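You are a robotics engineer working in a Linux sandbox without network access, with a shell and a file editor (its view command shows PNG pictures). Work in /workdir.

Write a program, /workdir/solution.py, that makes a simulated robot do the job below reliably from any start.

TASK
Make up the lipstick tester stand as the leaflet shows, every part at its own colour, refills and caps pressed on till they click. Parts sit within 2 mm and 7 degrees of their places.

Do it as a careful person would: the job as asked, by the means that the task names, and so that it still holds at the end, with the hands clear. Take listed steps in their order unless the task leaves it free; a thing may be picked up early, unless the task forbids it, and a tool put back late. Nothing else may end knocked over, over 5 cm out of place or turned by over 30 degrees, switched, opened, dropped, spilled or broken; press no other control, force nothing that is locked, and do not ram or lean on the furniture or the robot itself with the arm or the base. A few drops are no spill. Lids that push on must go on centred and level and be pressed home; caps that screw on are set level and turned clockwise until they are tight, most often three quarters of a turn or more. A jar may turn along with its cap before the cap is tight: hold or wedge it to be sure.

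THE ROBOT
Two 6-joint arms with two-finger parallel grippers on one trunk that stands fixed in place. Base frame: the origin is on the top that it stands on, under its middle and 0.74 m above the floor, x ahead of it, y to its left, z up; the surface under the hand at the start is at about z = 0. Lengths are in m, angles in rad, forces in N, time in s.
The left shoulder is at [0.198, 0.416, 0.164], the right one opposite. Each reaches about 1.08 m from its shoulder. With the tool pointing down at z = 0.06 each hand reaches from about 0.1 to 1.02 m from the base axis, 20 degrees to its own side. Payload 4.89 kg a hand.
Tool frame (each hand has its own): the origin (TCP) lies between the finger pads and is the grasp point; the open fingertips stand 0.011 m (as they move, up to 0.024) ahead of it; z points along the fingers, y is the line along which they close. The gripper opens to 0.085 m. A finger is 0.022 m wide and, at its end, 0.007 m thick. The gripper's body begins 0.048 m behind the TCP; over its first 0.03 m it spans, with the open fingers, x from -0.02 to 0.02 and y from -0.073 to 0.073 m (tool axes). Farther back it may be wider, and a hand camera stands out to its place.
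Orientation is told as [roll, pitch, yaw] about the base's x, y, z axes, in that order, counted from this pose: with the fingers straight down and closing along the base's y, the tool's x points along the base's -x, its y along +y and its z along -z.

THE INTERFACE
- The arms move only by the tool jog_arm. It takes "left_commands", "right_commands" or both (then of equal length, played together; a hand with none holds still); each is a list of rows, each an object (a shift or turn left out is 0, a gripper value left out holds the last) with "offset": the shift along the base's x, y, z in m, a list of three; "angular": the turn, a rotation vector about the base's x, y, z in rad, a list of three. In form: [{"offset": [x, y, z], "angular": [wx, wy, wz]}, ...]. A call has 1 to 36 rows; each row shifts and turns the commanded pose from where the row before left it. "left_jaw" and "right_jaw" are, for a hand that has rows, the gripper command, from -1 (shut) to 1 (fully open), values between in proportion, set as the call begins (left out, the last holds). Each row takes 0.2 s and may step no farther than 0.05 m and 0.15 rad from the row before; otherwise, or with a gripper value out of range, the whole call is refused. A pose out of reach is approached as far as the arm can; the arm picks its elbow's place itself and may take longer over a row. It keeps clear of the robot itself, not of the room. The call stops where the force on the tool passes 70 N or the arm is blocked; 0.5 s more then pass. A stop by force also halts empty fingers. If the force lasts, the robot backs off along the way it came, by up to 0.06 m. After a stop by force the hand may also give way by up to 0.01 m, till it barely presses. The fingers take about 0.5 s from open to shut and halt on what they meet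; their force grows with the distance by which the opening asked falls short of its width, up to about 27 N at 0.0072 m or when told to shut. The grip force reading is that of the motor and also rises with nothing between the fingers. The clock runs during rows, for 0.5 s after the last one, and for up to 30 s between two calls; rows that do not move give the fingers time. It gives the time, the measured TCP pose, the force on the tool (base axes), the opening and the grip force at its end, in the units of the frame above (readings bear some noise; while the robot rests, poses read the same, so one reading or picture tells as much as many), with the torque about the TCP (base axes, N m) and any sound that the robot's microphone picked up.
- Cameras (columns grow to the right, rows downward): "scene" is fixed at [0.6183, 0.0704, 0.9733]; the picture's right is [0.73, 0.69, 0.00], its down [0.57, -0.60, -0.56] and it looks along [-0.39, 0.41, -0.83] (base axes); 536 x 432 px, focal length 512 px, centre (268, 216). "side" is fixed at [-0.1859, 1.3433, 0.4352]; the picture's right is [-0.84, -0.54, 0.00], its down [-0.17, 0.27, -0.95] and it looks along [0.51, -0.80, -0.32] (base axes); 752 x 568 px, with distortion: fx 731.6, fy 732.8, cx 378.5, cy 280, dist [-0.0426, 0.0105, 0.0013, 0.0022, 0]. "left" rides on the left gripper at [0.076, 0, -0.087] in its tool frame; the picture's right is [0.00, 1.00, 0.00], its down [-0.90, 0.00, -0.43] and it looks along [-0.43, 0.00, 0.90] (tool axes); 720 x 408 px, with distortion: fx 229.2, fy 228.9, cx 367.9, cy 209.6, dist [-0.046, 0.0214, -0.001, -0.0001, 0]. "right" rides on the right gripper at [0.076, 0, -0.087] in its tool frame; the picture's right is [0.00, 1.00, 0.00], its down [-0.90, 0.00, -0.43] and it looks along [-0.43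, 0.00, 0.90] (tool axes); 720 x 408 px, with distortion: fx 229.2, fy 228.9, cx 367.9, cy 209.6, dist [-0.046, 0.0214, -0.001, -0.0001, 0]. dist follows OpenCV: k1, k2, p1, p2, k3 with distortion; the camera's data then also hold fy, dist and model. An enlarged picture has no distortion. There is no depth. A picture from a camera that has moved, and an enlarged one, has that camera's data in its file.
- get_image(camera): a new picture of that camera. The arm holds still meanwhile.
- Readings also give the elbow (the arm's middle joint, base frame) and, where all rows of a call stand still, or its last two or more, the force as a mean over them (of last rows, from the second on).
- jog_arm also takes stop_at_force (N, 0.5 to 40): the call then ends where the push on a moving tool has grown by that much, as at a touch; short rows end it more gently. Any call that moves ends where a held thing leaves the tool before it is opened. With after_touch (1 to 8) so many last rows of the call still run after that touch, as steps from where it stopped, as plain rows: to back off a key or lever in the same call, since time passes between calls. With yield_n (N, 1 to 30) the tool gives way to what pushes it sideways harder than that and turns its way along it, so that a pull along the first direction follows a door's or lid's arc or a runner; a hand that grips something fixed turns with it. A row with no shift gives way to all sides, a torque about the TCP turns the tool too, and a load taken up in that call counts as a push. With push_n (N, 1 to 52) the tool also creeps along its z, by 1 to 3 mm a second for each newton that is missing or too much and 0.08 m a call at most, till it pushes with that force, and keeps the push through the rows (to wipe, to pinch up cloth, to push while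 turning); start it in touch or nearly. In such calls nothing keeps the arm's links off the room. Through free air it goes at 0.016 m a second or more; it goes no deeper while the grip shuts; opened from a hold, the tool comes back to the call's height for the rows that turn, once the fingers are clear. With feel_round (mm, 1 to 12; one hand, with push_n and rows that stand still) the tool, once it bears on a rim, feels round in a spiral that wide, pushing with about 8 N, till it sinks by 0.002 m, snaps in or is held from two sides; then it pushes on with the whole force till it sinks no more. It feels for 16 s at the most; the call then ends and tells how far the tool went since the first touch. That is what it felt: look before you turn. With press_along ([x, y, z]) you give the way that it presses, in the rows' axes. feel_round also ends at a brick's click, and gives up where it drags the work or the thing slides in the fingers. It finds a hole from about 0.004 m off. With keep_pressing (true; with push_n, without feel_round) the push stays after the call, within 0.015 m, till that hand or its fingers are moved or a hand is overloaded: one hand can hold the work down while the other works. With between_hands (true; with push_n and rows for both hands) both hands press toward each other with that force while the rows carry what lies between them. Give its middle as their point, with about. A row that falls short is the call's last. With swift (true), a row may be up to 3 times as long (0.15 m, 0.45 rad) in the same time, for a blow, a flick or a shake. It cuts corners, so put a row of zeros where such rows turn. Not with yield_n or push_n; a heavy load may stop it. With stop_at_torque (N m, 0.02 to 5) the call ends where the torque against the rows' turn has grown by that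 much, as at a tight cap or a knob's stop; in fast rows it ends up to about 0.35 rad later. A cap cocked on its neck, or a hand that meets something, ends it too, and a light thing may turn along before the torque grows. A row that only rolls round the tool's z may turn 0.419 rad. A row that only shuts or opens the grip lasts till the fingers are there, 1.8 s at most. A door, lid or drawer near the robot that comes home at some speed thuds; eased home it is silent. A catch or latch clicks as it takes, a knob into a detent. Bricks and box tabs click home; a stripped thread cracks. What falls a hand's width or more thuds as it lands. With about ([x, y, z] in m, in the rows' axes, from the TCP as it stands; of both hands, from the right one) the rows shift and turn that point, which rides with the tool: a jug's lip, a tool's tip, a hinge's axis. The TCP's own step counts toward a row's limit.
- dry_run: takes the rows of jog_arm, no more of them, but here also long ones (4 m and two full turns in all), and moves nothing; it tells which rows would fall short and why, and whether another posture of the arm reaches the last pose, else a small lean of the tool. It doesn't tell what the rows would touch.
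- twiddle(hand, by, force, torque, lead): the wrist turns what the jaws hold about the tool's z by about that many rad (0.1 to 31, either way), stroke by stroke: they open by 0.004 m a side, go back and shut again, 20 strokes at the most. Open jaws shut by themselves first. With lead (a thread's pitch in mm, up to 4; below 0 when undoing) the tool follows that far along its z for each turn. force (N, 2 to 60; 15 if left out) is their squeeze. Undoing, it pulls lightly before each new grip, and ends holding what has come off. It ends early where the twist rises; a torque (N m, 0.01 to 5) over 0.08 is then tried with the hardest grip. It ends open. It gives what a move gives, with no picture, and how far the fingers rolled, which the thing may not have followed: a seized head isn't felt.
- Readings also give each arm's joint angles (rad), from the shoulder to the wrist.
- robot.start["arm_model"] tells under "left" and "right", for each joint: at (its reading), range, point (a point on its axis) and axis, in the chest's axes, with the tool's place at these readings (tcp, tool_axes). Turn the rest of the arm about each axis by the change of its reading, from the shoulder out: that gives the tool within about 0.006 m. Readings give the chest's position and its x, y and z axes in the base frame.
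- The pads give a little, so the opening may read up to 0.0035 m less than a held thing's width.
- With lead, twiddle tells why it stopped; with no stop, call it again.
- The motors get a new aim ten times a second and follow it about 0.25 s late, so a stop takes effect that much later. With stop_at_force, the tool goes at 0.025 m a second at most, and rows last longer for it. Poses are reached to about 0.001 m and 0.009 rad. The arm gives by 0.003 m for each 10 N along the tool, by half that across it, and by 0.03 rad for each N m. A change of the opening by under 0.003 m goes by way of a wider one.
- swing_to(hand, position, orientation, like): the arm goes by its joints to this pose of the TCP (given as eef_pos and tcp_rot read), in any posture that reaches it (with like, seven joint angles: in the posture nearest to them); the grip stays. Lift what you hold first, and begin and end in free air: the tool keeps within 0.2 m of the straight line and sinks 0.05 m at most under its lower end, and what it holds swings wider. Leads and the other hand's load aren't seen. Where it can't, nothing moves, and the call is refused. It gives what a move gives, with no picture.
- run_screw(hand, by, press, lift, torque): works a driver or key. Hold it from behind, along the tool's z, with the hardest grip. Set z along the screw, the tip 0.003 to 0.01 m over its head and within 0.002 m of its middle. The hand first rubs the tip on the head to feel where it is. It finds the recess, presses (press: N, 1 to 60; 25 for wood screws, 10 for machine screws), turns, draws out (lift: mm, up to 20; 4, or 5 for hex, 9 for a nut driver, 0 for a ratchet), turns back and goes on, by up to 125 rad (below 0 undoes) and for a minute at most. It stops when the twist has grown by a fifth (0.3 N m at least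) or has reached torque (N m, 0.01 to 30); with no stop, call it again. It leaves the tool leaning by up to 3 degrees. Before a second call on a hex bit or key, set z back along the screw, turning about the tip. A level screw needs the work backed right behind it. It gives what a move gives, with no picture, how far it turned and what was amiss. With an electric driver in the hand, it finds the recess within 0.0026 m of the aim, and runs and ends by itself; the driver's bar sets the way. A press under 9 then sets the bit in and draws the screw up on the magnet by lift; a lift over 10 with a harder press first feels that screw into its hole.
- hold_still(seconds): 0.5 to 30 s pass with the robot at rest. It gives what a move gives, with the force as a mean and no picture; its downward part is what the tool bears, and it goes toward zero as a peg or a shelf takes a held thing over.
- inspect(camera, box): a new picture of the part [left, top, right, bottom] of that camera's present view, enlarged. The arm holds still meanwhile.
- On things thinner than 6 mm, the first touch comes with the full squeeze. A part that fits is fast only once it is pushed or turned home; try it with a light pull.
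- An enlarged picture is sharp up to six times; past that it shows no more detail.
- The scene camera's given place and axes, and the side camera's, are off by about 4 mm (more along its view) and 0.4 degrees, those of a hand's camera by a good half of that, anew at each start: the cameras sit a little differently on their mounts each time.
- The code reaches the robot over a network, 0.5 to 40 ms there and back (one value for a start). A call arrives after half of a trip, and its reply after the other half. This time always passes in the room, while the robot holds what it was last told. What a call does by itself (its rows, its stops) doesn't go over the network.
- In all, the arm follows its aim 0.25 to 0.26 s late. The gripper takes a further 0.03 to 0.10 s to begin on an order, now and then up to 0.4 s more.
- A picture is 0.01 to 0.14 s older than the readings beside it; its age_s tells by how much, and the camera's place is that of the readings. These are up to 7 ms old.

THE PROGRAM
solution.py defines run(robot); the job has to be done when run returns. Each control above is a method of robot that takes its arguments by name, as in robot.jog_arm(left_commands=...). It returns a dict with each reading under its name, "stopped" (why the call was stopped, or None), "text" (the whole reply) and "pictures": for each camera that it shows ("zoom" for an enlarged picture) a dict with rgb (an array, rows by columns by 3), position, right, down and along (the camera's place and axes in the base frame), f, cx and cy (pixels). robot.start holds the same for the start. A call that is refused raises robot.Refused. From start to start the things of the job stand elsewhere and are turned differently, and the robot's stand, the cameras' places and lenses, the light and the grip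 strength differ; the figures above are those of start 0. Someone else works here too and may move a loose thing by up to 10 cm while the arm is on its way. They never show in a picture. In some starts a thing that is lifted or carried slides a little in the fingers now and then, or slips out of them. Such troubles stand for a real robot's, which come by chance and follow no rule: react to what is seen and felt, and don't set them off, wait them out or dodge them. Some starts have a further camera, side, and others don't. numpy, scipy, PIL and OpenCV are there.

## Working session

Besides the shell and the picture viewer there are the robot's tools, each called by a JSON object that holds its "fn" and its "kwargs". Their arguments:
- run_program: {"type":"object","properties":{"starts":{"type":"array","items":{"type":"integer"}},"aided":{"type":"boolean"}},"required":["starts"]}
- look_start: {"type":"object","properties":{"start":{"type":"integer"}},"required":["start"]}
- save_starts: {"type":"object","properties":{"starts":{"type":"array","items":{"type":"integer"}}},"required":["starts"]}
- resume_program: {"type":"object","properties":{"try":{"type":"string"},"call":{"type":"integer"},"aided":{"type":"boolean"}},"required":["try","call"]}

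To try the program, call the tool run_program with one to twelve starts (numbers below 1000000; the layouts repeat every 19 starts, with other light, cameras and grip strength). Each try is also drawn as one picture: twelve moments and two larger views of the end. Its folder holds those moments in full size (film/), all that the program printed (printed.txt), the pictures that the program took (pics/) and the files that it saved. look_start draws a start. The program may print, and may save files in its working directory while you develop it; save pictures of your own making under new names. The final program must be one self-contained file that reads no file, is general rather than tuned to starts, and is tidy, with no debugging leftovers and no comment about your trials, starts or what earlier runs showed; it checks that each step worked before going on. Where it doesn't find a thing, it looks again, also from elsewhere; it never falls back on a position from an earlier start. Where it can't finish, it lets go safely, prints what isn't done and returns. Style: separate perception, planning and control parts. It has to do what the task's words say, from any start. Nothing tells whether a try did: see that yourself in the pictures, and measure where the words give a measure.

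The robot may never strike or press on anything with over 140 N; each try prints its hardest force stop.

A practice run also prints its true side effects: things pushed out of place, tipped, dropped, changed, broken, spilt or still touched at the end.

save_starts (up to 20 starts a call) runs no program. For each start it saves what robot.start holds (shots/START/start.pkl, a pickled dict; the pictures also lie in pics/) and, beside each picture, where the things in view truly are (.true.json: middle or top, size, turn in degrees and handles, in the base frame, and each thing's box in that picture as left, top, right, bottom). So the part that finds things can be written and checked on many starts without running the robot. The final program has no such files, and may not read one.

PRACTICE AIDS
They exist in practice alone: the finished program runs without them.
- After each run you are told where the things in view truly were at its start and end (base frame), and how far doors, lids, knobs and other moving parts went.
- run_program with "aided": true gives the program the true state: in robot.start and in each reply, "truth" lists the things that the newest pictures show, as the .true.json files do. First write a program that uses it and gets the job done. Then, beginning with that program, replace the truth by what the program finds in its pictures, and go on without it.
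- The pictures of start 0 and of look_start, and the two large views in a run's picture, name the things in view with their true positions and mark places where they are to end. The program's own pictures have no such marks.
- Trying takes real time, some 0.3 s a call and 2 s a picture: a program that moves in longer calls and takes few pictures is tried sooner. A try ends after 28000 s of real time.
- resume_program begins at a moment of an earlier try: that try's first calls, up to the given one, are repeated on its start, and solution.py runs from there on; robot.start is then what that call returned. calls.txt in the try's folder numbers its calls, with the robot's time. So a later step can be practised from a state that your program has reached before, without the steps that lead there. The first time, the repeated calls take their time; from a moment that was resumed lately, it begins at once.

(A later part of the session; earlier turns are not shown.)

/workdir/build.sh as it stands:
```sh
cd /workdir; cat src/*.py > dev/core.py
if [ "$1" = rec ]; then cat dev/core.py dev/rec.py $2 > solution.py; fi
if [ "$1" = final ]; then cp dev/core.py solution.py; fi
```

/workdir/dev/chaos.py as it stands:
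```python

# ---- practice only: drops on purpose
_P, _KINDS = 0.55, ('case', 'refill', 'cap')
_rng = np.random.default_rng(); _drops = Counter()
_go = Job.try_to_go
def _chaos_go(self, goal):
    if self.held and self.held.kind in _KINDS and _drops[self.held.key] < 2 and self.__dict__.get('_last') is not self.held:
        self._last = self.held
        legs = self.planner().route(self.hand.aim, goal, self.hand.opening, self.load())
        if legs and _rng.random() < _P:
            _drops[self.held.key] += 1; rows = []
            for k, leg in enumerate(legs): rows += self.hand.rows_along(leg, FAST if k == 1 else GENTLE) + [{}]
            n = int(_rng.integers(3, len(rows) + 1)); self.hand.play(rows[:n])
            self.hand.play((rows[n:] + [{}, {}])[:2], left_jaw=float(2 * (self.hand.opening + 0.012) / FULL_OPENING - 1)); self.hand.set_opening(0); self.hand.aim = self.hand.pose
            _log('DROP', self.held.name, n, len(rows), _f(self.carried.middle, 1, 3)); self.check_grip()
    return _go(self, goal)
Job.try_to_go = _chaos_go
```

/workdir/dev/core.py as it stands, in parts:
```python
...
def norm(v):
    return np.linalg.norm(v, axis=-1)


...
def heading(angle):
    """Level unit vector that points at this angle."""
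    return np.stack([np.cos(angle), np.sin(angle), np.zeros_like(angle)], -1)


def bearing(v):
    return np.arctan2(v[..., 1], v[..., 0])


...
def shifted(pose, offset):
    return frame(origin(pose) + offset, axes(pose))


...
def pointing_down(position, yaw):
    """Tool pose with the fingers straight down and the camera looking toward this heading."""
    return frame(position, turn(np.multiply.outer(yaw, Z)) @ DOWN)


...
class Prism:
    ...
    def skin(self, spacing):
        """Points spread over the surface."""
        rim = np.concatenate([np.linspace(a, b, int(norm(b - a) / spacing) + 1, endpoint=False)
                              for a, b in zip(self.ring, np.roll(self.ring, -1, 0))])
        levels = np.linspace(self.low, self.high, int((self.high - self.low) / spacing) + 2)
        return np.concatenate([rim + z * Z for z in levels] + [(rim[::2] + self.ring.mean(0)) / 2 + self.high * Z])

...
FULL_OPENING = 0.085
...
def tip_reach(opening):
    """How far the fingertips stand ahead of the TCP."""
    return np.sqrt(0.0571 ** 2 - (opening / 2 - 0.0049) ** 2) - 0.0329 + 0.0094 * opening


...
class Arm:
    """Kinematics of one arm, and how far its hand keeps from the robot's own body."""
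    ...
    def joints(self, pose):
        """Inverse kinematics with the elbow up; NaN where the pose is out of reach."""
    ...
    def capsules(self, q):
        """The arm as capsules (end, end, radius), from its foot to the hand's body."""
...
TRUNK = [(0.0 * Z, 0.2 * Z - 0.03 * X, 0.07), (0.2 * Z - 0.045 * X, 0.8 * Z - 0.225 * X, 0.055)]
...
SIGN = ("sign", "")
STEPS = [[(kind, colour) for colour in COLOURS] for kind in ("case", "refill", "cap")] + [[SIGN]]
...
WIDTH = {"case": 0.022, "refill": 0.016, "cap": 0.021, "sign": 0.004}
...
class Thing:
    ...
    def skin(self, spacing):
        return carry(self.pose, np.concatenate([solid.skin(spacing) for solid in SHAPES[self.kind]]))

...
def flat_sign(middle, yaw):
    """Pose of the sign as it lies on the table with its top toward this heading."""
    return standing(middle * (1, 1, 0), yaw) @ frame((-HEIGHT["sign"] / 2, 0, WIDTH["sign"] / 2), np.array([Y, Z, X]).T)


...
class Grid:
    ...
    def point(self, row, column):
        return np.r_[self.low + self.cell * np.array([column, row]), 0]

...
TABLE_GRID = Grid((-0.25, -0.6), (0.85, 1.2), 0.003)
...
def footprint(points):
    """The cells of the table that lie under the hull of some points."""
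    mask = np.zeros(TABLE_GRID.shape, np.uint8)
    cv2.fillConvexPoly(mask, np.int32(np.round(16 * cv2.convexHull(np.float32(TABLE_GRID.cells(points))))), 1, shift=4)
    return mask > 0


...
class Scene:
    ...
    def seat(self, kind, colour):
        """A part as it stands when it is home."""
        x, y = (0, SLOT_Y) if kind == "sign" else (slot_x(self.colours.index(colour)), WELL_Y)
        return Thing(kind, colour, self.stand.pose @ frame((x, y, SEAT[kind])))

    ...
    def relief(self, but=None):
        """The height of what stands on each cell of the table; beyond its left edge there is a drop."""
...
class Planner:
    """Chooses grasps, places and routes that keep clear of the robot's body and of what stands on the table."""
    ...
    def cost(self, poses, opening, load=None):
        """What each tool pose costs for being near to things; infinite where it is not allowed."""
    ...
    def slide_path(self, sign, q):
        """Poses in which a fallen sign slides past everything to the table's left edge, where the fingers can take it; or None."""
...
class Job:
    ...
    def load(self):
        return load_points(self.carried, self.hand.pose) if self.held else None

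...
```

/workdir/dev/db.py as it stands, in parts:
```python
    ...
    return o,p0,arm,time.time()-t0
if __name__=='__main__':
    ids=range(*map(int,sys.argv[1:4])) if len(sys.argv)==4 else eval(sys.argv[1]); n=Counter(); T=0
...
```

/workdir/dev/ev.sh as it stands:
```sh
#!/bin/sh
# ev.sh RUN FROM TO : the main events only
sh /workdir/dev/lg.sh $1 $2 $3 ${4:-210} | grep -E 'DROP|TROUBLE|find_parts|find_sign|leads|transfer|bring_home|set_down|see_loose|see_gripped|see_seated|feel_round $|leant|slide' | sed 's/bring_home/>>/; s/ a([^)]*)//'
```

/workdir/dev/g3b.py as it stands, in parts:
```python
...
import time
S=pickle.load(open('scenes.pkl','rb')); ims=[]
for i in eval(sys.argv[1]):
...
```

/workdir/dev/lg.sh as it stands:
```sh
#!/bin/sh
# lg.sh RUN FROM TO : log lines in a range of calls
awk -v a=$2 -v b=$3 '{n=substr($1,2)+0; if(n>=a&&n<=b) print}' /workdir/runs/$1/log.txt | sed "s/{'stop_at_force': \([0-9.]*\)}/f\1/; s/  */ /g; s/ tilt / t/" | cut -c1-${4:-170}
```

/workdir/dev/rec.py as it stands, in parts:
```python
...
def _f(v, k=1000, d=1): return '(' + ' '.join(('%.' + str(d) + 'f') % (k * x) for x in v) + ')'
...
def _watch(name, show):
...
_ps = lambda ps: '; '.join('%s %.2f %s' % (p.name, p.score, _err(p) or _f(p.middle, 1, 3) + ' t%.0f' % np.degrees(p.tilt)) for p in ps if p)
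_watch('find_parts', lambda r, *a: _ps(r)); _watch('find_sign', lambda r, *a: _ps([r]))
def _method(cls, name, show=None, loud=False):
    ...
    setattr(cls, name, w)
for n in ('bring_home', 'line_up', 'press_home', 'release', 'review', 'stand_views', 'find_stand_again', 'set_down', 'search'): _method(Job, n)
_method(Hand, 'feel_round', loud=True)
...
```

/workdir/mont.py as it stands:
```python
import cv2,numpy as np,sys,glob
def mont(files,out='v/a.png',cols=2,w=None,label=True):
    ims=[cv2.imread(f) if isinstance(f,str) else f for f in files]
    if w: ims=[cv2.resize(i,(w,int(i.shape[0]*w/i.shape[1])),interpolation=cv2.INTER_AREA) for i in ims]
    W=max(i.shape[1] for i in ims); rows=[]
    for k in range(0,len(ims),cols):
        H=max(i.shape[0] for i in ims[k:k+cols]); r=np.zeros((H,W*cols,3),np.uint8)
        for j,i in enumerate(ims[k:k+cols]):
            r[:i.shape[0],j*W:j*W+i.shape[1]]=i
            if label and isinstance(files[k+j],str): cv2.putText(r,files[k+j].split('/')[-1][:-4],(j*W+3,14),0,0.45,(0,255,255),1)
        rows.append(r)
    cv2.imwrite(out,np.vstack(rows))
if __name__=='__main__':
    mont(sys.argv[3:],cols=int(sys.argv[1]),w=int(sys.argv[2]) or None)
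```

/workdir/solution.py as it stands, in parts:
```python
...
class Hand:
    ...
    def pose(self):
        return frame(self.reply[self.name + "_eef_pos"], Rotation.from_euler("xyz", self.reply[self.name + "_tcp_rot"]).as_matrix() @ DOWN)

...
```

```bash
cd /workdir/dev; export OMP_NUM_THREADS=1; cat > g4.py <<'E'
from lib import *
from core import *
S=pickle.load(open('scenes.pkl','rb'))
def setup(i):
    rng=np.random.default_rng(i); s=i%19; sc0,start,_=S[s]; sc0.searched=[]; sc=replace(sc0,loose={SIGN:sc0.loose[SIGN]},seated={k for st in STEPS[:3] for k in st}); arm,rarm=Arm('left',start),Arm('right',start)
    others=TRUNK+rarm.capsules(np.array([0.5,0,1.05,2.62,np.pi/2,0.6])); p=sc.loose[SIGN]; H=sc.relief(SIGN); q=arm.joints(pointing_down(np.array([.36,.42,.24]),0.))
    while 1:
        a,b=(p.middle-arm.base)[:2],(sc.seat(*SIGN).middle-arm.base)[:2]; t=np.clip(rng.uniform(-.15,1.15),0,1)
        m=arm.base*(1,1,0)+max(.2,(1-t)*norm(a)+t*norm(b))*heading((1-t)*bearing(a)+t*bearing(b))+np.r_[rng.normal(0,.07,2),0]
        n=replace(p,pose=flat_sign(m,rng.uniform(0,6.283))); f=footprint(n.corners)
        if not (H[f]>0).any() and sc.table[f].all() and norm((n.skin(.01)-arm.base)[:,:2]).min()>.093: break
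    sc.loose[SIGN]=n
    return sc,arm,others,n,q
if __name__=='__main__':
  for i in (1,9,14):
    sc,arm,others,n,q=setup(i); P=Planner(arm,others,sc,SIGN); print(i,arm.base,n.middle,'edge',TABLE_GRID.point(sc.edge_row,0),'startcost',P.cost(pointing_down(np.array([[.36,.42,.24]]),np.zeros(1)),.085), P.bounds.ravel())
    path=P.slide_path(n,q)
    for x, z, yaw in ((0, 0.05, 0), (0, 0.014, 0), (0, 0.086, 0), (0.056, 0.05, np.pi / 2), (-0.056, 0.05, np.pi / 2)):
        for spin in (yaw, yaw + np.pi):
            press = np.linalg.inv(flat_sign(0 * X, 0.0)) @ pointing_down((z - 0.05, x, WIDTH["sign"] + tip_reach(FULL_OPENING)), spin)
            tools=path@press; c=P.cost(shifted(tools,0.002*Z),.085); print('  ',x,z,'%.0f'%np.degrees(spin),''.join('X' if np.isinf(v) else str(min(9,int(v))) for v in c))
E
python g4.py
```

```text
1 [0.06   0.4201 0.1642] [ 0.3343 -0.0135  0.002 ] edge [-0.25   0.501  0.   ] startcost [4.6928] [-0.019 -0.6    0.713  0.501]
   0 0.05 0 0000000000000000000000012359XXXXXXXXXXXXXX
   0 0.05 180 0000000000000000000000012359XXXXXXXXXXXXXX
   0 0.014 0 00000000000000000000000003XXXXXXXXXXXXXXXX
   0 0.014 180 00000000000000000000000003XXXXXXXXXXXXXXXX
   0 0.086 0 000000000000000000000012344XXXXXXX55432100
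   0 0.086 180 000000000000000000000012344XXXXXXX55432100
   0.056 0.05 90 0000000000000010X3012346XXXXXXXXXXXXXXXXXX
   0.056 0.05 270 0000000000000010X3012346XXXXXXXXXXXXXXXXXX
   -0.056 0.05 90 00000000000000000000000000411235XXXXXXXXXX
   -0.056 0.05 270 00000000000000000000000000411235XXXXXXXXXX
9 [0.06   0.42   0.1639] [0.2451 0.4007 0.002 ] edge [-0.25   0.975  0.   ] startcost [0.] [-0.049 -0.528  0.713  0.975]
   0 0.05 0 XXXXXXX210000008XXX888X1X00X00000000000000000000000000
   0 0.05 180 XXXXXXX21000000000000000000000000000000000000000000000
   0 0.014 0 XXXXXX1XX00XX8XXXXXXXXXXXX0X03XXXXXXXXXXXXXX9100000000
   0 0.014 180 XXXXXX1XX00XX002XX999999610000000000000000000000000000
   0 0.086 0 XXXXXXXXX8XXXXXX999XXX88X30X00000000000000000000000000
   0 0.086 180 XXXXXXXXX8XXXXXX999XXX88830000000000000000000000000000
   0.056 0.05 90 XXXXXXXXXXXXX309XXXXXXXXX901991000000000000029X3000000
   0.056 0.05 270 XXXXXXXXXXXXX309XXXXXXXXXXX2991000000000000029X3000000
   -0.056 0.05 90 XXXXXXXXX82XXXXXXXX64440000000009994210000000000000000
   -0.056 0.05 270 XXXXXXXXX804XXXXXXX64440000000009994210000000000000000
14 [0.06   0.42   0.1641] [0.1713 0.5722 0.002 ] edge [-0.25   0.975  0.   ] startcost [0.] [-0.049 -0.528  0.701  0.975]
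   0 0.05 0 XXXXXXXXX000000000000000000000000
   0 0.05 180 XXXXXXXX7000000000000000000000000
   0 0.014 0 XXXXXXX1XX00000000000000000000000
   0 0.014 180 XXXXXXX10000000000000000000000000
   0 0.086 0 XXXXXXXXXXX3000000000000000000000
   0 0.086 180 XXXXXXXXXXX3000000000000000000000
   0.056 0.05 90 XXXX99110001110000000X00XXXXXXXXX
   0.056 0.05 270 XXXX99110001110000000000000000000
   -0.056 0.05 90 XXXXXXXXX600000000000X0XXXXXXXXXX
   -0.056 0.05 270 XXXXXXXXX600000000000000000000000
```

```bash
cd /workdir/dev; python - <<'E'
s=open('rec.py').read()
s=s.replace("_watch('find_sign', lambda r, *a: _ps([r]))","_watch('find_sign', lambda r, *a: _ps([r])); _watch('find_fallen_sign', lambda r, v, *a: '%d views ' % len(v) + _ps([r]) + (' at ' + _f(r.middle, 1, 3) + ' up %.0f' % np.degrees(bearing(r.pose[:3, 2])) if r else ''))")
s=s.replace("'set_down', 'search'): _method","'set_down', 'search', 'slide_sign', 'make_room'): _method")
open('rec.py','w').write(s)
open('k_sign.py','w').write("\n_P, _KINDS = 1.0, ('sign',)\n_drops[SIGN] = 1\n")
s=open('ev.sh').read().replace("find_sign|","find_sign|fallen|make_room|push_n|"); open('ev.sh','w').write(s)
E
cd ..; sh build.sh rec "dev/chaos.py dev/k_sign.py"; python -c "import ast;ast.parse(open('solution.py').read())"
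```

```text
(no output)
```

{"fn": "run_program", "kwargs": {"starts": [2,3,10,11,15,16], "aided": true}}

```text
start 2: the program ran to its end; ended at 704 s after 390 calls; force stops 0; side effects: none; picture: runs/020_start2/film.png
truly, at the start (base frame, m): black tester stand middle [0.2, 0.66, 0.013], turned 49.0 degrees; red lipstick case middle [0.343, 0.789, 0.018], turned -35.0 degrees; orange lipstick case middle [0.336, 0.611, 0.018], turned -157.0 degrees; pink lipstick case middle [0.34, 0.896, 0.018], turned 80.0 degrees; purple lipstick case middle [0.252, 0.799, 0.018], turned -28.0 degrees; cream header sign middle [0.406, 0.318, 0.055], turned -88.0 degrees; red-topped cap middle [0.403, 0.76, 0.024], turned 116.0 degrees; orange lipstick refill middle [0.259, 0.352, 0.031], turned 114.0 degrees; orange-topped cap middle [0.367, 0.718, 0.024], turned 100.0 degrees; pink lipstick refill middle [0.262, 0.186, 0.031], turned 94.0 degrees; pink-topped cap middle [0.47, 0.636, 0.024], turned 172.0 degrees; purple lipstick refill middle [0.326, 0.383, 0.031], turned 151.0 degrees; purple-topped cap middle [0.417, 0.685, 0.024], turned 170.0 degrees; spray pump middle [0.355, 0.08, 0.057], turned -90.0 degrees; pump holder middle [0.355, 0.08, 0.041], turned -90.0 degrees; neroli flask middle [0.245, 0.125, 0.041], turned -76.0 degrees
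truly, at the end (base frame, m): black tester stand middle [0.201, 0.659, 0.013], turned 50.0 degrees; red lipstick case middle [0.165, 0.599, 0.03], turned -131.0 degrees; orange lipstick case middle [0.195, 0.633, 0.03], turned -130.0 degrees; pink lipstick case middle [0.225, 0.669, 0.03], turned -40.0 degrees; purple lipstick case middle [0.255, 0.704, 0.03], turned -40.0 degrees; cream header sign middle [0.174, 0.683, 0.062], turned -130.0 degrees; red lipstick refill middle [0.165, 0.599, 0.059], turned -158.0 degrees; red-topped cap middle [0.165, 0.599, 0.074], turned -44.0 degrees; orange lipstick refill middle [0.195, 0.634, 0.059], turned -32.0 degrees; orange-topped cap middle [0.195, 0.634, 0.074], turned 164.0 degrees; pink lipstick refill middle [0.225, 0.669, 0.059], turned 99.0 degrees; pink-topped cap middle [0.225, 0.669, 0.074], turned -110.0 degrees; purple lipstick refill middle [0.255, 0.704, 0.059], turned -145.0 degrees; purple-topped cap middle [0.255, 0.704, 0.074], turned -155.0 degrees; refill holder middle [0.26, 0.27, 0.014], turned -90.0 degrees
#74 118s feel_round 
#302 504s TROUBLE the part is not in the fingers
#318 537s TROUBLE there is no way to take the part
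#339 592s TROUBLE there is no way to take the part
The tester stand is made up.
#390 704s end cpu 65 rss 247

start 3: the program ran to its end; ended at 718 s after 394 calls; force stops 0; side effects: none; picture: runs/020_start3/film.png
truly, at the start (base frame, m): black tester stand middle [0.197, 0.692, 0.013], turned -77.0 degrees; red lipstick case middle [0.403, 0.529, 0.018], turned -145.0 degrees; orange lipstick case middle [0.465, 0.729, 0.018], turned -101.0 degrees; pink lipstick case middle [0.322, 0.538, 0.018], turned -146.0 degrees; purple lipstick case middle [0.377, 0.636, 0.018], turned -70.0 degrees; cream header sign middle [0.424, 0.254, 0.055], turned -53.0 degrees; red lipstick refill middle [0.18, 0.255, 0.031], turned -63.0 degrees; red-topped cap middle [0.307, 0.867, 0.024], turned -73.0 degrees; orange lipstick refill middle [0.173, 0.467, 0.031], turned -73.0 degrees; orange-topped cap middle [0.454, 0.791, 0.024], turned 106.0 degrees; pink lipstick refill middle [0.28, 0.241, 0.031], turned -112.0 degrees; pink-topped cap middle [0.362, 0.756, 0.024], turned -82.0 degrees; purple lipstick refill middle [0.21, 0.407, 0.031], turned 152.0 degrees; purple-topped cap middle [0.383, 0.797, 0.024], turned -70.0 degrees; spray pump middle [0.355, 0.13, 0.057], turned -90.0 degrees; leaflet middle [0.639, 0.025, 0.133], turned -90.0 degrees
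truly, at the end (base frame, m): black tester stand middle [0.197, 0.692, 0.013], turned -77.0 degrees; red lipstick case middle [0.171, 0.757, 0.03], turned -77.0 degrees; orange lipstick case middle [0.18, 0.712, 0.03], turned 13.0 degrees; pink lipstick case middle [0.191, 0.667, 0.03], turned -167.0 degrees; purple lipstick case middle [0.2, 0.623, 0.03], turned 13.0 degrees; cream header sign middle [0.232, 0.7, 0.062], turned -77.0 degrees; red lipstick refill middle [0.171, 0.757, 0.059], turned 99.0 degrees; red-topped cap middle [0.171, 0.757, 0.074], turned -1.0 degrees; orange lipstick refill middle [0.18, 0.712, 0.059], turned 18.0 degrees; orange-topped cap middle [0.18, 0.712, 0.074], turned -105.0 degrees; pink lipstick refill middle [0.191, 0.667, 0.059], turned -88.0 degrees; pink-topped cap middle [0.191, 0.667, 0.074], turned -85.0 degrees; purple lipstick refill middle [0.2, 0.623, 0.059], turned -166.0 degrees; purple-topped cap middle [0.2, 0.623, 0.074], turned 167.0 degrees
#53 81s feel_round 
#305 515s TROUBLE the part is not in the fingers
#321 547s TROUBLE there is no way to take the part
#343 603s TROUBLE there is no way to take the part
The tester stand is made up.
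#394 718s end cpu 65 rss 247

start 10: the program ran to its end; ended at 672 s after 381 calls; force stops 0; side effects: none; picture: runs/020_start10/film.png
truly, at the start (base frame, m): black tester stand middle [0.183, 0.663, 0.013], turned -57.0 degrees; red lipstick case middle [0.3, 0.822, 0.018], turned 141.0 degrees; orange lipstick case middle [0.477, 0.929, 0.018], turned -123.0 degrees; pink lipstick case middle [0.223, 0.847, 0.018], turned -56.0 degrees; purple lipstick case middle [0.185, 0.457, 0.018], turned 85.0 degrees; cream header sign middle [0.412, 0.288, 0.055], turned -87.0 degrees; red lipstick refill middle [0.257, 0.257, 0.039], turned -90.0 degrees; red-topped cap middle [0.397, 0.881, 0.024], turned -101.0 degrees; orange lipstick refill middle [0.181, 0.316, 0.009], turned 53.0 degrees; orange-topped cap middle [0.326, 0.876, 0.024], turned 56.0 degrees; pink lipstick refill middle [0.305, 0.257, 0.039], turned -90.0 degrees; pink-topped cap middle [0.359, 0.749, 0.024], turned 34.0 degrees; purple lipstick refill middle [0.312, 0.506, 0.031], turned 45.0 degrees; purple-topped cap middle [0.416, 0.607, 0.024], turned 9.0 degrees; leaflet middle [0.639, 0.025, 0.133], turned -90.0 degrees; spray pump middle [0.355, 0.13, 0.057], turned -90.0 degrees
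truly, at the end (base frame, m): black tester stand middle [0.183, 0.663, 0.013], turned -57.0 degrees; red lipstick case middle [0.136, 0.714, 0.03], turned -147.0 degrees; orange lipstick case middle [0.161, 0.676, 0.03], turned 33.0 degrees; pink lipstick case middle [0.185, 0.637, 0.03], turned -57.0 degrees; purple lipstick case middle [0.211, 0.599, 0.03], turned 123.0 degrees; cream header sign middle [0.213, 0.683, 0.062], turned -57.0 degrees; red lipstick refill middle [0.136, 0.714, 0.059], turned -28.0 degrees; red-topped cap middle [0.136, 0.714, 0.074], turned 97.0 degrees; orange lipstick refill middle [0.161, 0.676, 0.059], turned 38.0 degrees; orange-topped cap middle [0.161, 0.676, 0.074], turned 117.0 degrees; pink lipstick refill middle [0.185, 0.637, 0.059], turned -162.0 degrees; pink-topped cap middle [0.185, 0.637, 0.074], turned 51.0 degrees; purple lipstick refill middle [0.211, 0.599, 0.059], turned 47.0 degrees; purple-topped cap middle [0.211, 0.599, 0.074], turned -71.0 degrees; leaflet middle [0.576, 0.604, 0.133], turned -87.0 degrees
#79 126s feel_round 
#88 140s TROUBLE the part is not where it was
#202 341s TROUBLE there is no way to take the part
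#202 341s TROUBLE there is no way to take the part
#335 575s TROUBLE the part is not in the fingers
The tester stand is made up.
#381 672s end cpu 58 rss 235

start 11: the program ran to its end; ended at 1006 s after 524 calls; force stops 0; side effects: none; picture: runs/020_start11/film.png
truly, at the start (base frame, m): black tester stand middle [0.254, 0.664, 0.013], turned 109.0 degrees; red lipstick case middle [0.393, 0.678, 0.018], turned -98.0 degrees; orange lipstick case middle [0.135, 0.574, 0.018], turned -136.0 degrees; pink lipstick case middle [0.449, 0.701, 0.018], turned 105.0 degrees; purple lipstick case middle [0.302, 0.492, 0.018], turned -44.0 degrees; cream header sign middle [0.462, 0.314, 0.055], turned -87.0 degrees; red lipstick refill middle [0.171, 0.239, 0.031], turned -154.0 degrees; red-topped cap middle [0.5, 0.873, 0.024], turned 125.0 degrees; orange lipstick refill middle [0.376, 0.52, 0.031], turned 57.0 degrees; orange-topped cap middle [0.328, 0.826, 0.024], turned -25.0 degrees; pink lipstick refill middle [0.301, 0.204, 0.031], turned 38.0 degrees; pink-topped cap middle [0.257, 0.856, 0.024], turned -74.0 degrees; purple lipstick refill middle [0.284, 0.344, 0.039], turned -90.0 degrees; purple-topped cap middle [0.373, 0.806, 0.024], turned -162.0 degrees; spray pump middle [0.355, 0.13, 0.057], turned -90.0 degrees; leaflet middle [0.639, 0.025, 0.133], turned -90.0 degrees
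truly, at the end (base frame, m): black tester stand middle [0.255, 0.662, 0.013], turned 108.0 degrees; red lipstick case middle [0.289, 0.601, 0.03], turned -72.0 degrees; orange lipstick case middle [0.274, 0.645, 0.03], turned -71.0 degrees; pink lipstick case middle [0.258, 0.688, 0.03], turned -161.0 degrees; purple lipstick case middle [0.244, 0.732, 0.03], turned 18.0 degrees; cream header sign middle [0.223, 0.653, 0.062], turned 108.0 degrees; red lipstick refill middle [0.289, 0.601, 0.059], turned 179.0 degrees; red-topped cap middle [0.289, 0.601, 0.074], turned 99.0 degrees; orange lipstick refill middle [0.274, 0.645, 0.059], turned 92.0 degrees; orange-topped cap middle [0.274, 0.645, 0.074], turned -36.0 degrees; pink lipstick refill middle [0.258, 0.688, 0.059], turned 57.0 degrees; pink-topped cap middle [0.258, 0.688, 0.074], turned 4.0 degrees; purple lipstick refill middle [0.244, 0.732, 0.059], turned 109.0 degrees; purple-topped cap middle [0.244, 0.732, 0.074], turned -98.0 degrees; leaflet middle [0.617, 0.617, 0.133], turned -90.0 degrees; refill holder middle [0.26, 0.32, 0.014], turned -90.0 degrees
#53 76s feel_round 
#260 434s feel_round 
#300 498s TROUBLE the part is not in the fingers
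#316 532s TROUBLE there is no way to take the part
#337 586s TROUBLE there is no way to take the part
#358 642s TROUBLE there is no way to take the part
#358 642s TROUBLE there is no way to take the sign
The tester stand is made up.
#524 1006s end cpu 141 rss 283

start 15: the program ran to its end; ended at 619 s after 305 calls; force stops 0; side effects: none; picture: runs/020_start15/film.png
truly, at the start (base frame, m): black tester stand middle [0.143, 0.691, 0.013], turned 124.0 degrees; red lipstick case middle [0.308, 0.688, 0.018], turned 147.0 degrees; orange lipstick case middle [0.121, 0.883, 0.018], turned -39.0 degrees; pink lipstick case middle [0.297, 0.884, 0.018], turned 23.0 degrees; purple lipstick case middle [0.481, 0.83, 0.018], turned -31.0 degrees; cream header sign middle [0.406, 0.317, 0.055], turned -91.0 degrees; red lipstick refill middle [0.155, 0.272, 0.039], turned -76.0 degrees; red-topped cap middle [0.327, 0.784, 0.024], turned 177.0 degrees; orange lipstick refill middle [0.256, 0.42, 0.031], turned -104.0 degrees; orange-topped cap middle [0.219, 0.878, 0.024], turned 46.0 degrees; pink lipstick refill middle [0.265, 0.329, 0.031], turned 0.0 degrees; pink-topped cap middle [0.361, 0.687, 0.024], turned -87.0 degrees; purple lipstick refill middle [0.361, 0.433, 0.031], turned -59.0 degrees; purple-topped cap middle [0.41, 0.777, 0.024], turned 11.0 degrees; supply carton middle [0.655, -0.405, 0.055], turned -96.0 degrees; supply carton middle [0.465, -0.485, 0.045], turned -86.0 degrees
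truly, at the end (base frame, m): black tester stand middle [0.143, 0.687, 0.013], turned 124.0 degrees; red lipstick case middle [0.192, 0.637, 0.03], turned 124.0 degrees; orange lipstick case middle [0.166, 0.675, 0.03], turned -56.0 degrees; pink lipstick case middle [0.141, 0.712, 0.03], turned 35.0 degrees; purple lipstick case middle [0.114, 0.75, 0.03], turned 124.0 degrees; cream header sign middle [0.406, 0.317, 0.055], turned -91.0 degrees; red lipstick refill middle [0.155, 0.272, 0.039], turned -76.0 degrees; red-topped cap middle [0.327, 0.784, 0.024], turned 177.0 degrees; orange lipstick refill middle [0.166, 0.675, 0.059], turned 109.0 degrees; orange-topped cap middle [0.219, 0.878, 0.024], turned 46.0 degrees; pink lipstick refill middle [0.141, 0.712, 0.059], turned 80.0 degrees; pink-topped cap middle [0.361, 0.687, 0.024], turned -87.0 degrees; purple lipstick refill middle [0.114, 0.75, 0.059], turned -70.0 degrees; purple-topped cap middle [0.41, 0.777, 0.024], turned 11.0 degrees; spray pump middle [0.355, 0.13, 0.057], turned -90.0 degrees; neroli flask middle [0.245, 0.175, 0.041], turned -76.0 degrees
#91 138s feel_round 
#117 194s TROUBLE there is no way to take the part
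#117 194s TROUBLE there is no way to take the part
#125 216s TROUBLE there is no way to take the part
#125 216s TROUBLE there is no way to take the part
#133 241s TROUBLE there is no way to take the part
Not done: red refill, red cap, orange cap, pink cap, purple cap, sign
#305 619s end cpu 48 rss 226

start 16: the program ran to its end; ended at 842 s after 453 calls; force stops 0; side effects: none; picture: runs/020_start16/film.png
truly, at the start (base frame, m): black tester stand middle [0.302, 0.65, 0.013], turned -13.0 degrees; red lipstick case middle [0.138, 0.604, 0.018], turned -92.0 degrees; orange lipstick case middle [0.243, 0.806, 0.018], turned -29.0 degrees; pink lipstick case middle [0.043, 0.763, 0.018], turned -166.0 degrees; purple lipstick case middle [0.136, 0.821, 0.018], turned -148.0 degrees; cream header sign middle [0.471, 0.31, 0.055], turned -110.0 degrees; red lipstick refill middle [0.117, 0.225, 0.031], turned -16.0 degrees; red-topped cap middle [0.343, 0.844, 0.024], turned -104.0 degrees; orange lipstick refill middle [0.173, 0.316, 0.031], turned 26.0 degrees; orange-topped cap middle [0.425, 0.759, 0.024], turned -106.0 degrees; pink lipstick refill middle [0.282, 0.229, 0.031], turned 109.0 degrees; pink-topped cap middle [0.342, 0.757, 0.024], turned 80.0 degrees; purple lipstick refill middle [0.321, 0.362, 0.039], turned -26.0 degrees; purple-topped cap middle [0.448, 0.608, 0.024], turned 20.0 degrees; spray pump middle [0.355, 0.13, 0.057], turned -90.0 degrees; leaflet middle [0.639, 0.025, 0.133], turned -90.0 degrees
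truly, at the end (base frame, m): black tester stand middle [0.303, 0.65, 0.013], turned -13.0 degrees; red lipstick case middle [0.233, 0.654, 0.03], turned -103.0 degrees; orange lipstick case middle [0.277, 0.644, 0.03], turned 77.0 degrees; pink lipstick case middle [0.322, 0.633, 0.03], turned -13.0 degrees; purple lipstick case middle [0.367, 0.623, 0.03], turned 167.0 degrees; cream header sign middle [0.242, 0.55, 0.002], turned -15.0 degrees; red lipstick refill middle [0.233, 0.654, 0.059], turned 104.0 degrees; red-topped cap middle [0.233, 0.654, 0.074], turned 63.0 degrees; orange lipstick refill middle [0.277, 0.644, 0.059], turned 27.0 degrees; orange-topped cap middle [0.277, 0.644, 0.074], turned -14.0 degrees; pink lipstick refill middle [0.322, 0.633, 0.059], turned 51.0 degrees; pink-topped cap middle [0.322, 0.633, 0.074], turned 62.0 degrees; purple lipstick refill middle [0.367, 0.623, 0.059], turned -26.0 degrees; purple-topped cap middle [0.367, 0.623, 0.074], turned -124.0 degrees; refill holder middle [0.262, 0.361, 0.014], turned -93.0 degrees; slotted sign holder middle [0.47, 0.31, 0.009], turned -110.0 degrees
#93 146s feel_round 
#237 386s feel_round 
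#299 486s TROUBLE the part is not in the fingers
#315 521s TROUBLE there is no way to take the part
#336 575s TROUBLE there is no way to take the part
#357 625s TROUBLE there is no way to take the part
#357 625s TROUBLE there is no way to take the sign
Not done: sign
#453 842s end cpu 137 rss 257
```

```bash
cd /workdir/dev; sh ev.sh 020_start15 0 60 400 | head -8; sh ev.sh 020_start15 112 150 300; echo; sh ev.sh 020_start10 0 30 600;  sh ev.sh 020_start10 80 100 300; sh ev.sh 020_start10 195 225 300
```

```text
#29 29s find_sign sign 0.72 err (0.4 -1.3 0.0) t0/0
#29 29s find_parts orange case 0.83 err (0.4 0.8 0.0) t0/0; pink case 0.76 err (0.1 0.5 0.0) tilt 0/0; orange refill 0.74 err (-0.3 -0.4 0.5) tilt 0/0; red case 0.73 err (1.0 0.1 0.0) tilt 0/0; pink cap 0.70 err (0.6 -0.7 0.0) tilt 0/0; pink refill 0.69 err (-0.7 -0.6 0.5) tilt 0/0; purple refill 0.67 err (0.3 -0.4 0.5) tilt 0/0; purple case 0.64 err (0.8 0.0 0.0) tilt 0/0; red cap 0.61 err (1.4 -
#35 53s >> [('case', 'red')]
#35 53s transfer c0.8 lean 0 doubt 0.0 direct True
#38 58s see_loose red case s0.97 d(-0.4 0.2 0.0) err (0.6 0.3 0.0) t0/0
#43 64s see_gripped red case s0.95 d(0.2 -0.5 -0.1) err (0.6 -0.6 -0.1) t0/1
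#55 84s see_seated 1 red case s0.80 d(0.3 -0.2 -1.7) err (0.4 -0.8 -1.7) t0/0
#55 84s >> [('case', 'orange')]
#117 194s see_seated 1 purple case s0.90 d(0.2 0.5 -0.6) err (-0.5 1.1 -0.6) t0/0
#117 194s >> [('refill', 'red')]
#117 194s transfer cinf
#117 194s TROUBLE there is no way to take the part
#117 194s make_room [('refill', 'red')]
#117 194s TROUBLE there is no way to take the part
#117 194s >> [('refill', 'red')]
#125 216s find_parts pink refill 0.80 err (-0.3 0.5 0.5) t0/0; purple refill 0.78 err (0.0 0.4 0.5) tilt 0/0; orange refill 0.72 err (-0.3 0.7 0.5) tilt 0/0; red refill 0.60 err (-0.4 0.7 0.6) tilt 1/0; orange cap 0.32 err (96.7 -1069.3 -13.5) tilt 90/0
#125 216s transfer cinf
#125 216s TROUBLE there is no way to take the part
#125 216s make_room [('refill', 'red')]
#125 216s TROUBLE there is no way to take the part
#125 216s >> [('refill', 'red')]
#133 241s find_parts purple refill 0.79 err (-0.0 0.1 0.5) t0/0; pink refill 0.76 err (-0.5 0.5 0.5) tilt 0/0; orange refill 0.74 err (-0.5 0.6 0.5) tilt 0/0; red refill 0.59 err (-0.6 0.7 0.6) tilt 1/0
#133 241s transfer cinf
#133 241s TROUBLE there is no way to take the part
#133 241s make_room [('refill', 'red')]
#133 241s TROUBLE there is no way to take the part
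#133 241s >> [('refill', 'orange')]
#133 241s transfer c1.4 lean 20 doubt 0.0 direct True
#136 248s see_loose orange refill s0.94 d(-0.1 -0.4 0.0) err (-0.6 0.1 0.5) t0/0
#141 254s see_gripped orange refill s0.85 d(-0.1 -0.1 -0.0) err (0.2 -0.4 0.5) t0/0

#80 129s jog {'push_n': 8, 'feel_round': 5, 'press_along': [0, 0, -1]} (184.4 640.0 55.7) F (-0.6 -1.2 0.7) w22.3 STOP 3 it sank and bears again, or is held from two sides ['left_mean force', 'right_mean force', 'the left tool went since the first touch']
#85 134s see_seated 1 pink case s0.70 d(0.1 0.6 0.6) err (-0.5 -0.1 0.6) t0/0
#85 134s >> [('case', 'orange')]
#85 134s transfer c1.2 lean 0 doubt 0.0 direct True
#88 140s see_loose None
#88 140s TROUBLE the part is not where it was
#88 140s >> [('case', 'orange')]
#96 154s find_parts purple cap 0.75 err (-0.7 -0.9 0.0) t0/0; orange case 0.71 err (0.5 -0.4 0.0) tilt 0/0; pink cap 0.71 err (-0.2 -0.7 0.0) tilt 0/0; red case 0.64 err (-0.7 -0.1 0.0) tilt 0/0; orange cap 0.51 err (-0.1 -1.1 0.0) tilt 0/0; red cap 0.49 err (-0.7 -0.4 0.0) tilt 0/0
#96 154s transfer c1.6 lean 0 doubt 0.0 direct True
#98 163s see_loose orange case s0.96 d(-0.1 0.3 0.0) err (0.4 -0.1 0.0) t0/0
#199 332s see_seated 1 orange refill s0.87 d(-0.3 -0.3 0.0) err (-0.4 0.4 0.5) t0/0
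#199 332s >> [('refill', 'red')]
#199 332s transfer c0.7 lean 0 doubt 0.0 direct True
#202 341s see_loose red refill s0.85 d(1.3 -3.3 -8.2) err (0.7 -2.4 -7.3) t5/0
#202 341s transfer cinf
#202 341s TROUBLE there is no way to take the part
#202 341s make_room [('refill', 'red')]
#202 341s TROUBLE there is no way to take the part
#202 341s >> [('refill', 'red')]
#210 360s find_parts red refill 0.51 err (-0.2 -0.9 0.7) t2/0
#210 360s leads (0.257 0.256) (0.150 0.434) (0.106 0.502) (0.206 0.425) (-0.004 0.524) (0.580 0.075) | true [([0.257, 0.257, 0.039], 0)]
#216 373s find_parts red refill 0.64 err (-0.1 -0.7 0.5) t0/0; red cap 0.34 err (-125.9 -610.8 30.0) tilt 79/0
#216 373s transfer c0.4 lean 0 doubt 0.0 direct True
#218 379s see_loose red refill s0.75 d(0.2 0.1 0.0) err (0.1 -0.6 0.6) t0/0
#223 385s see_gripped red refill s0.74 d(0.0 0.0 0.0) err (0.2 -0.7 0.6) t0/0
```

```bash
cd /workdir/dev; for r in 020_start2:300:400 020_start11:298:530 020_start16:297:400; do IFS=: read a b c <<< "$r"; echo == $a; sh ev.sh $a $b $c 200 | grep -v find_parts | head -60; done
```

```text
== 020_start2
#302 504s DROP sign 20 27 (0.217 0.668 0.180)
#302 504s TROUBLE the part is not in the fingers
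#302 504s >> [('sign', '')]
#310 518s find_sign 
#310 518s find_fallen_sign 4 views sign 0.22 err (-464.7 69.8 111.7) t98/90 at (-0.009 0.742 0.114) up 89
#310 518s leads (0.380 0.665) (-0.012 0.294) (-0.010 0.692) | true [([0.456, 0.672, 0.002], 90)]
#318 537s find_fallen_sign 4 views sign 0.84 err (0.5 -0.5 0.0) t90/90 at (0.457 0.671 0.002) up 98
#318 537s transfer cinf
#318 537s TROUBLE there is no way to take the part
#318 537s slide_sign 
#322 561s jog {'push_n': 14} (432.6 799.8 14.4) F (0.5 -3.4 11.8) w85.9 
#323 562s >> [('sign', '')]
#331 576s find_sign 
#331 576s find_fallen_sign 4 views sign 0.96 err (-0.1 -0.2 0.0) t90/90 at (0.447 0.853 0.002) up 165
#331 576s leads (0.495 0.839) (0.351 0.602) (-0.094 0.725) | true [([0.447, 0.853, 0.002], 90)]
#339 592s find_fallen_sign 4 views sign 0.81 err (-0.3 -0.3 0.0) t90/90 at (0.447 0.853 0.002) up 165
#339 592s transfer cinf
#339 592s TROUBLE there is no way to take the part
#339 592s slide_sign 
#343 607s jog {'push_n': 14} (447.0 913.7 14.2) F (1.5 -3.7 14.0) w85.7 
#344 608s >> [('sign', '')]
#352 621s find_sign 
#352 621s find_fallen_sign 4 views sign 0.88 err (0.1 0.6 0.0) t90/90 at (0.447 0.912 0.002) up 165
#352 621s leads (0.495 0.898) (-0.076 0.781) | true [([0.447, 0.911, 0.002], 90)]
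#360 639s find_fallen_sign 4 views sign 0.77 err (0.2 0.4 -0.0) t90/90 at (0.447 0.911 0.002) up 164
#360 639s transfer c3.9 lean -15 doubt 1.0 direct True
#378 677s see_seated 1 None
#384 691s see_seated 3 sign s0.87 d(0.3 0.9 0.5) err (-0.1 -0.1 0.5) t0/0
#390 704s see_seated 3 orange cap s0.72 d(-0.1 -0.1 0.7) err (0.1 -0.5 0.7) t0/0
#390 704s see_seated 3 pink cap s0.78 d(0.2 0.4 0.7) err (0.2 0.0 0.7) t0/0
#390 704s see_seated 3 purple cap s0.77 d(-0.1 0.2 0.5) err (-0.2 -0.2 0.5) t0/0
#390 704s see_seated 3 red cap s0.79 d(-0.2 0.3 0.4) err (0.2 -0.1 0.4) t0/0
#390 704s see_seated 3 sign s0.95 d(0.3 0.6 0.6) err (-0.1 -0.2 0.6) t0/0
== 020_start11
#300 498s DROP sign 15 19 (0.222 0.651 0.179)
#300 498s TROUBLE the part is not in the fingers
#300 498s >> [('sign', '')]
#308 511s find_sign 
#308 511s find_fallen_sign 4 views sign 0.87 err (0.5 0.3 0.6) t102/102 at (0.164 0.634 0.018) up -143
#308 511s leads (0.202 0.664) (-0.056 0.870) (0.081 0.440) (0.212 0.386) (-0.058 0.358) | true [([0.163, 0.634, 0.017], 102)]
#316 532s find_fallen_sign 4 views sign 0.84 err (0.4 0.6 0.4) t103/102 at (0.163 0.635 0.017) up -143
#316 532s transfer cinf
#316 532s TROUBLE there is no way to take the part
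#316 532s slide_sign 
#320 550s jog {'push_n': 14} (162.7 657.8 14.6) F (1.2 -1.7 5.6) w85.2 ['left hand out of reach, approached as far as the arm can']
#321 551s >> [('sign', '')]
#329 565s find_sign 
#329 565s find_fallen_sign 4 views sign 0.22 err (-43.7 360.2 56.2) t4/90 at (0.105 1.000 0.058) up 142
#329 565s leads (0.071 0.662) (0.108 0.998) (-0.096 0.924) | true [([0.149, 0.64, 0.002], 90)]
#337 586s find_fallen_sign 4 views sign 0.89 err (-0.4 -0.5 -0.0) t90/90 at (0.149 0.640 0.002) up -159
#337 586s transfer cinf
#337 586s TROUBLE there is no way to take the part
#337 586s slide_sign 
#341 604s jog {'push_n': 14} (119.7 702.7 14.5) F (2.2 -1.4 12.0) w86.0 
#342 605s >> [('sign', '')]
#350 620s find_sign 
#350 620s find_fallen_sign 4 views sign 0.92 err (-0.2 0.0 0.0) t90/90 at (0.135 0.649 0.002) up -165
#350 620s leads (0.183 0.662) (-0.058 0.852) (-0.093 0.886) (0.123 0.354) | true [([0.135, 0.649, 0.002], 90)]
#358 642s find_fallen_sign 4 views sign 0.84 err (-0.1 0.2 -0.0) t90/90 at (0.135 0.649 0.002) up -165
#358 642s transfer cinf
#358 642s TROUBLE there is no way to take the part
#358 642s slide_sign 
#358 642s TROUBLE there is no way to take the sign
#358 642s >> [('sign', '')]
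#366 662s find_sign 
#366 662s find_fallen_sign 4 views sign 0.93 err (-0.0 -0.1 0.0) t90/90 at (0.135 0.649 0.002) up -165
#366 662s leads (0.183 0.662) (-0.092 0.872) (-0.060 0.845) (0.588 0.846) | true [([0.135, 0.649, 0.002], 90)]
#374 679s find_fallen_sign 4 views sign 0.83 err (0.1 0.0 0.0) t90/90 at (0.135 0.649 0.002) up -165
#374 679s transfer cinf
#374 679s TROUBLE there is no way to take the part
#374 679s slide_sign 
#378 698s jog {'push_n': 14} (186.0 896.1 14.5) F (-0.7 -3.4 14.5) w85.7 
#379 701s jog {'push_n': 14} (255.3 965.7 14.6) F (-2.1 -4.3 16.3) w85.7 
#380 702s >> [('sign', '')]
#388 716s find_sign 
#388 716s find_fallen_sign 4 views sign 0.95 err (0.0 0.3 -0.0) t90/90 at (0.240 0.913 0.002) up 165
#388 716s leads (0.288 0.900) (-0.049 0.940) (-0.013 0.962) (0.072 0.666) | true [([0.24, 0.913, 0.002], 90)]
#396 734s find_fallen_sign 4 views sign 0.83 err (-0.0 0.3 -0.0) t90/90 at (0.240 0.913 0.002) up 165
#396 734s transfer cinf
#396 734s TROUBLE there is no way to take the part
#396 734s slide_sign 
#400 749s jog {'push_n': 14} (301.0 961.5 14.7) F (-3.9 1.2 11.8) w85.4 
#401 750s >> [('sign', '')]
#409 763s find_sign 
#409 763s find_fallen_sign 4 views sign 0.83 err (0.2 -0.4 0.0) t90/90 at (0.301 0.961 0.002) up 165
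#409 763s leads (0.350 0.948) (0.247 0.927) (0.082 0.434) (0.022 0.273) | true [([0.301, 0.961, 0.002], 90)]
#417 782s find_fallen_sign 4 views sign 0.75 err (-0.2 -0.6 0.0) t90/90 at (0.301 0.960 0.002) up 165
#417 782s transfer c4.1 lean -15 doubt 1.0 direct True
#436 821s see_seated 1 None
#442 835s see_seated 3 sign s0.62 d(0.1 0.8 -1.0) err (-2.1 -0.3 -1.0) t0/3
#448 848s see_seated 3 orange cap s0.69 d(0.3 0.6 0.5) err (-0.4 -0.1 0.5) t0/0
#448 848s see_seated 3 pink cap s0.66 d(-0.5 -0.0 0.6) err (0.2 -0.1 0.6) t0/0
#448 848s see_seated 3 purple cap s0.77 d(-0.5 0.6 -0.1) err (-0.4 0.1 -0.1) t0/0
#448 848s see_seated 3 red cap s0.75 d(0.3 0.4 0.3) err (-0.7 0.1 0.3) t0/0
== 020_start16
#299 486s DROP sign 7 22 (0.470 0.415 0.181)
#299 486s TROUBLE the part is not in the fingers
#299 486s >> [('sign', '')]
#307 498s find_sign 
#307 498s find_fallen_sign 4 views sign 0.89 err (0.4 -0.1 0.0) t90/90 at (0.392 0.457 0.002) up 73
#307 498s leads (0.378 0.409) (0.083 0.432) (-0.030 0.356) (0.630 0.874) | true [([0.392, 0.457, 0.002], 90)]
#315 521s find_fallen_sign 4 views sign 0.82 err (0.4 -0.0 0.0) t90/90 at (0.392 0.457 0.002) up 73
#315 521s transfer cinf
#315 521s TROUBLE there is no way to take the part
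#315 521s slide_sign 
#319 540s jog {'push_n': 14} (329.5 479.9 14.5) F (3.0 1.2 13.9) w85.9 
#320 541s >> [('sign', '')]
#328 556s find_sign 
#328 556s find_fallen_sign 4 views sign 0.90 err (-0.4 0.1 0.0) t90/90 at (0.304 0.506 0.002) up -44
#328 556s leads (0.268 0.541) (0.026 0.670) (0.072 0.681) (0.193 0.119) (0.074 0.265) (0.113 0.211) | true [([0.304, 0.506, 0.002], 90)]
#336 575s find_fallen_sign 4 views sign 0.83 err (-0.3 0.2 0.0) t90/90 at (0.304 0.506 0.002) up -44
#336 575s transfer cinf
#336 575s TROUBLE there is no way to take the part
#336 575s slide_sign 
#340 592s jog {'push_n': 14} (297.1 537.3 14.4) F (4.3 -3.2 16.9) w85.9 
#341 593s >> [('sign', '')]
#349 607s find_sign sign 0.41 err (229.8 -235.8 53.0) t0/90
#349 607s find_fallen_sign 4 views sign 0.89 err (-0.5 -0.5 0.0) t90/90 at (0.241 0.550 0.002) up -105
#349 607s leads (0.254 0.598) (0.472 0.314) (-0.034 0.711) (0.027 0.740) (0.327 0.058) (0.203 0.123) | true [([0.242, 0.55, 0.002], 90)]
#357 625s find_fallen_sign 4 views sign 0.82 err (-0.5 -0.3 0.0) t90/90 at (0.242 0.550 0.002) up -105
#357 625s transfer cinf
#357 625s TROUBLE there is no way to take the part
#357 625s slide_sign 
#357 625s TROUBLE there is no way to take the sign
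#357 625s >> [('sign', '')]
#365 644s find_sign 
#365 644s find_fallen_sign 4 views sign 0.89 err (-0.4 -0.5 0.0) t90/90 at (0.242 0.550 0.002) up -105
#365 644s leads (0.254 0.598) (0.028 0.749) | true [([0.242, 0.55, 0.002], 90)]
#373 661s find_fallen_sign 4 views sign 0.89 err (-0.4 -0.4 0.0) t90/90 at (0.242 0.550 0.002) up -105
#373 661s transfer cinf
#373 661s TROUBLE there is no way to take the part
#373 661s slide_sign 
#373 661s TROUBLE there is no way to take the sign
#373 661s >> [('sign', '')]
#381 679s find_sign sign 0.22 err (390.5 46.2 53.0) t0/90
#381 679s find_fallen_sign 4 views sign 0.87 err (-0.5 -0.5 0.0) t90/90 at (0.242 0.550 0.002) up -105
#381 679s leads (0.254 0.598) (0.632 0.596) (-0.021 0.769) (0.029 0.749) (-0.059 0.790) (0.157 0.227) | true [([0.242, 0.55, 0.002], 90)]
#389 699s find_fallen_sign 4 views sign 0.84 err (-0.4 -0.4 0.0) t90/90 at (0.242 0.550 0.002) up -104
#389 699s transfer cinf
#389 699s TROUBLE there is no way to take the part
#389 699s slide_sign 
#389 699s TROUBLE there is no way to take the sign
#389 699s >> [('sign', '')]
#397 714s find_sign 
#397 714s find_fallen_sign 4 views sign 0.88 err (-0.5 -0.4 0.0) t90/90 at (0.241 0.550 0.002) up -105
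#397 714s leads (0.254 0.598) (0.150 0.167) (0.341 0.027) (-0.038 0.703) (0.027 0.720) (0.278 -0.038) | true [([0.242, 0.55, 0.002], 90)]
```

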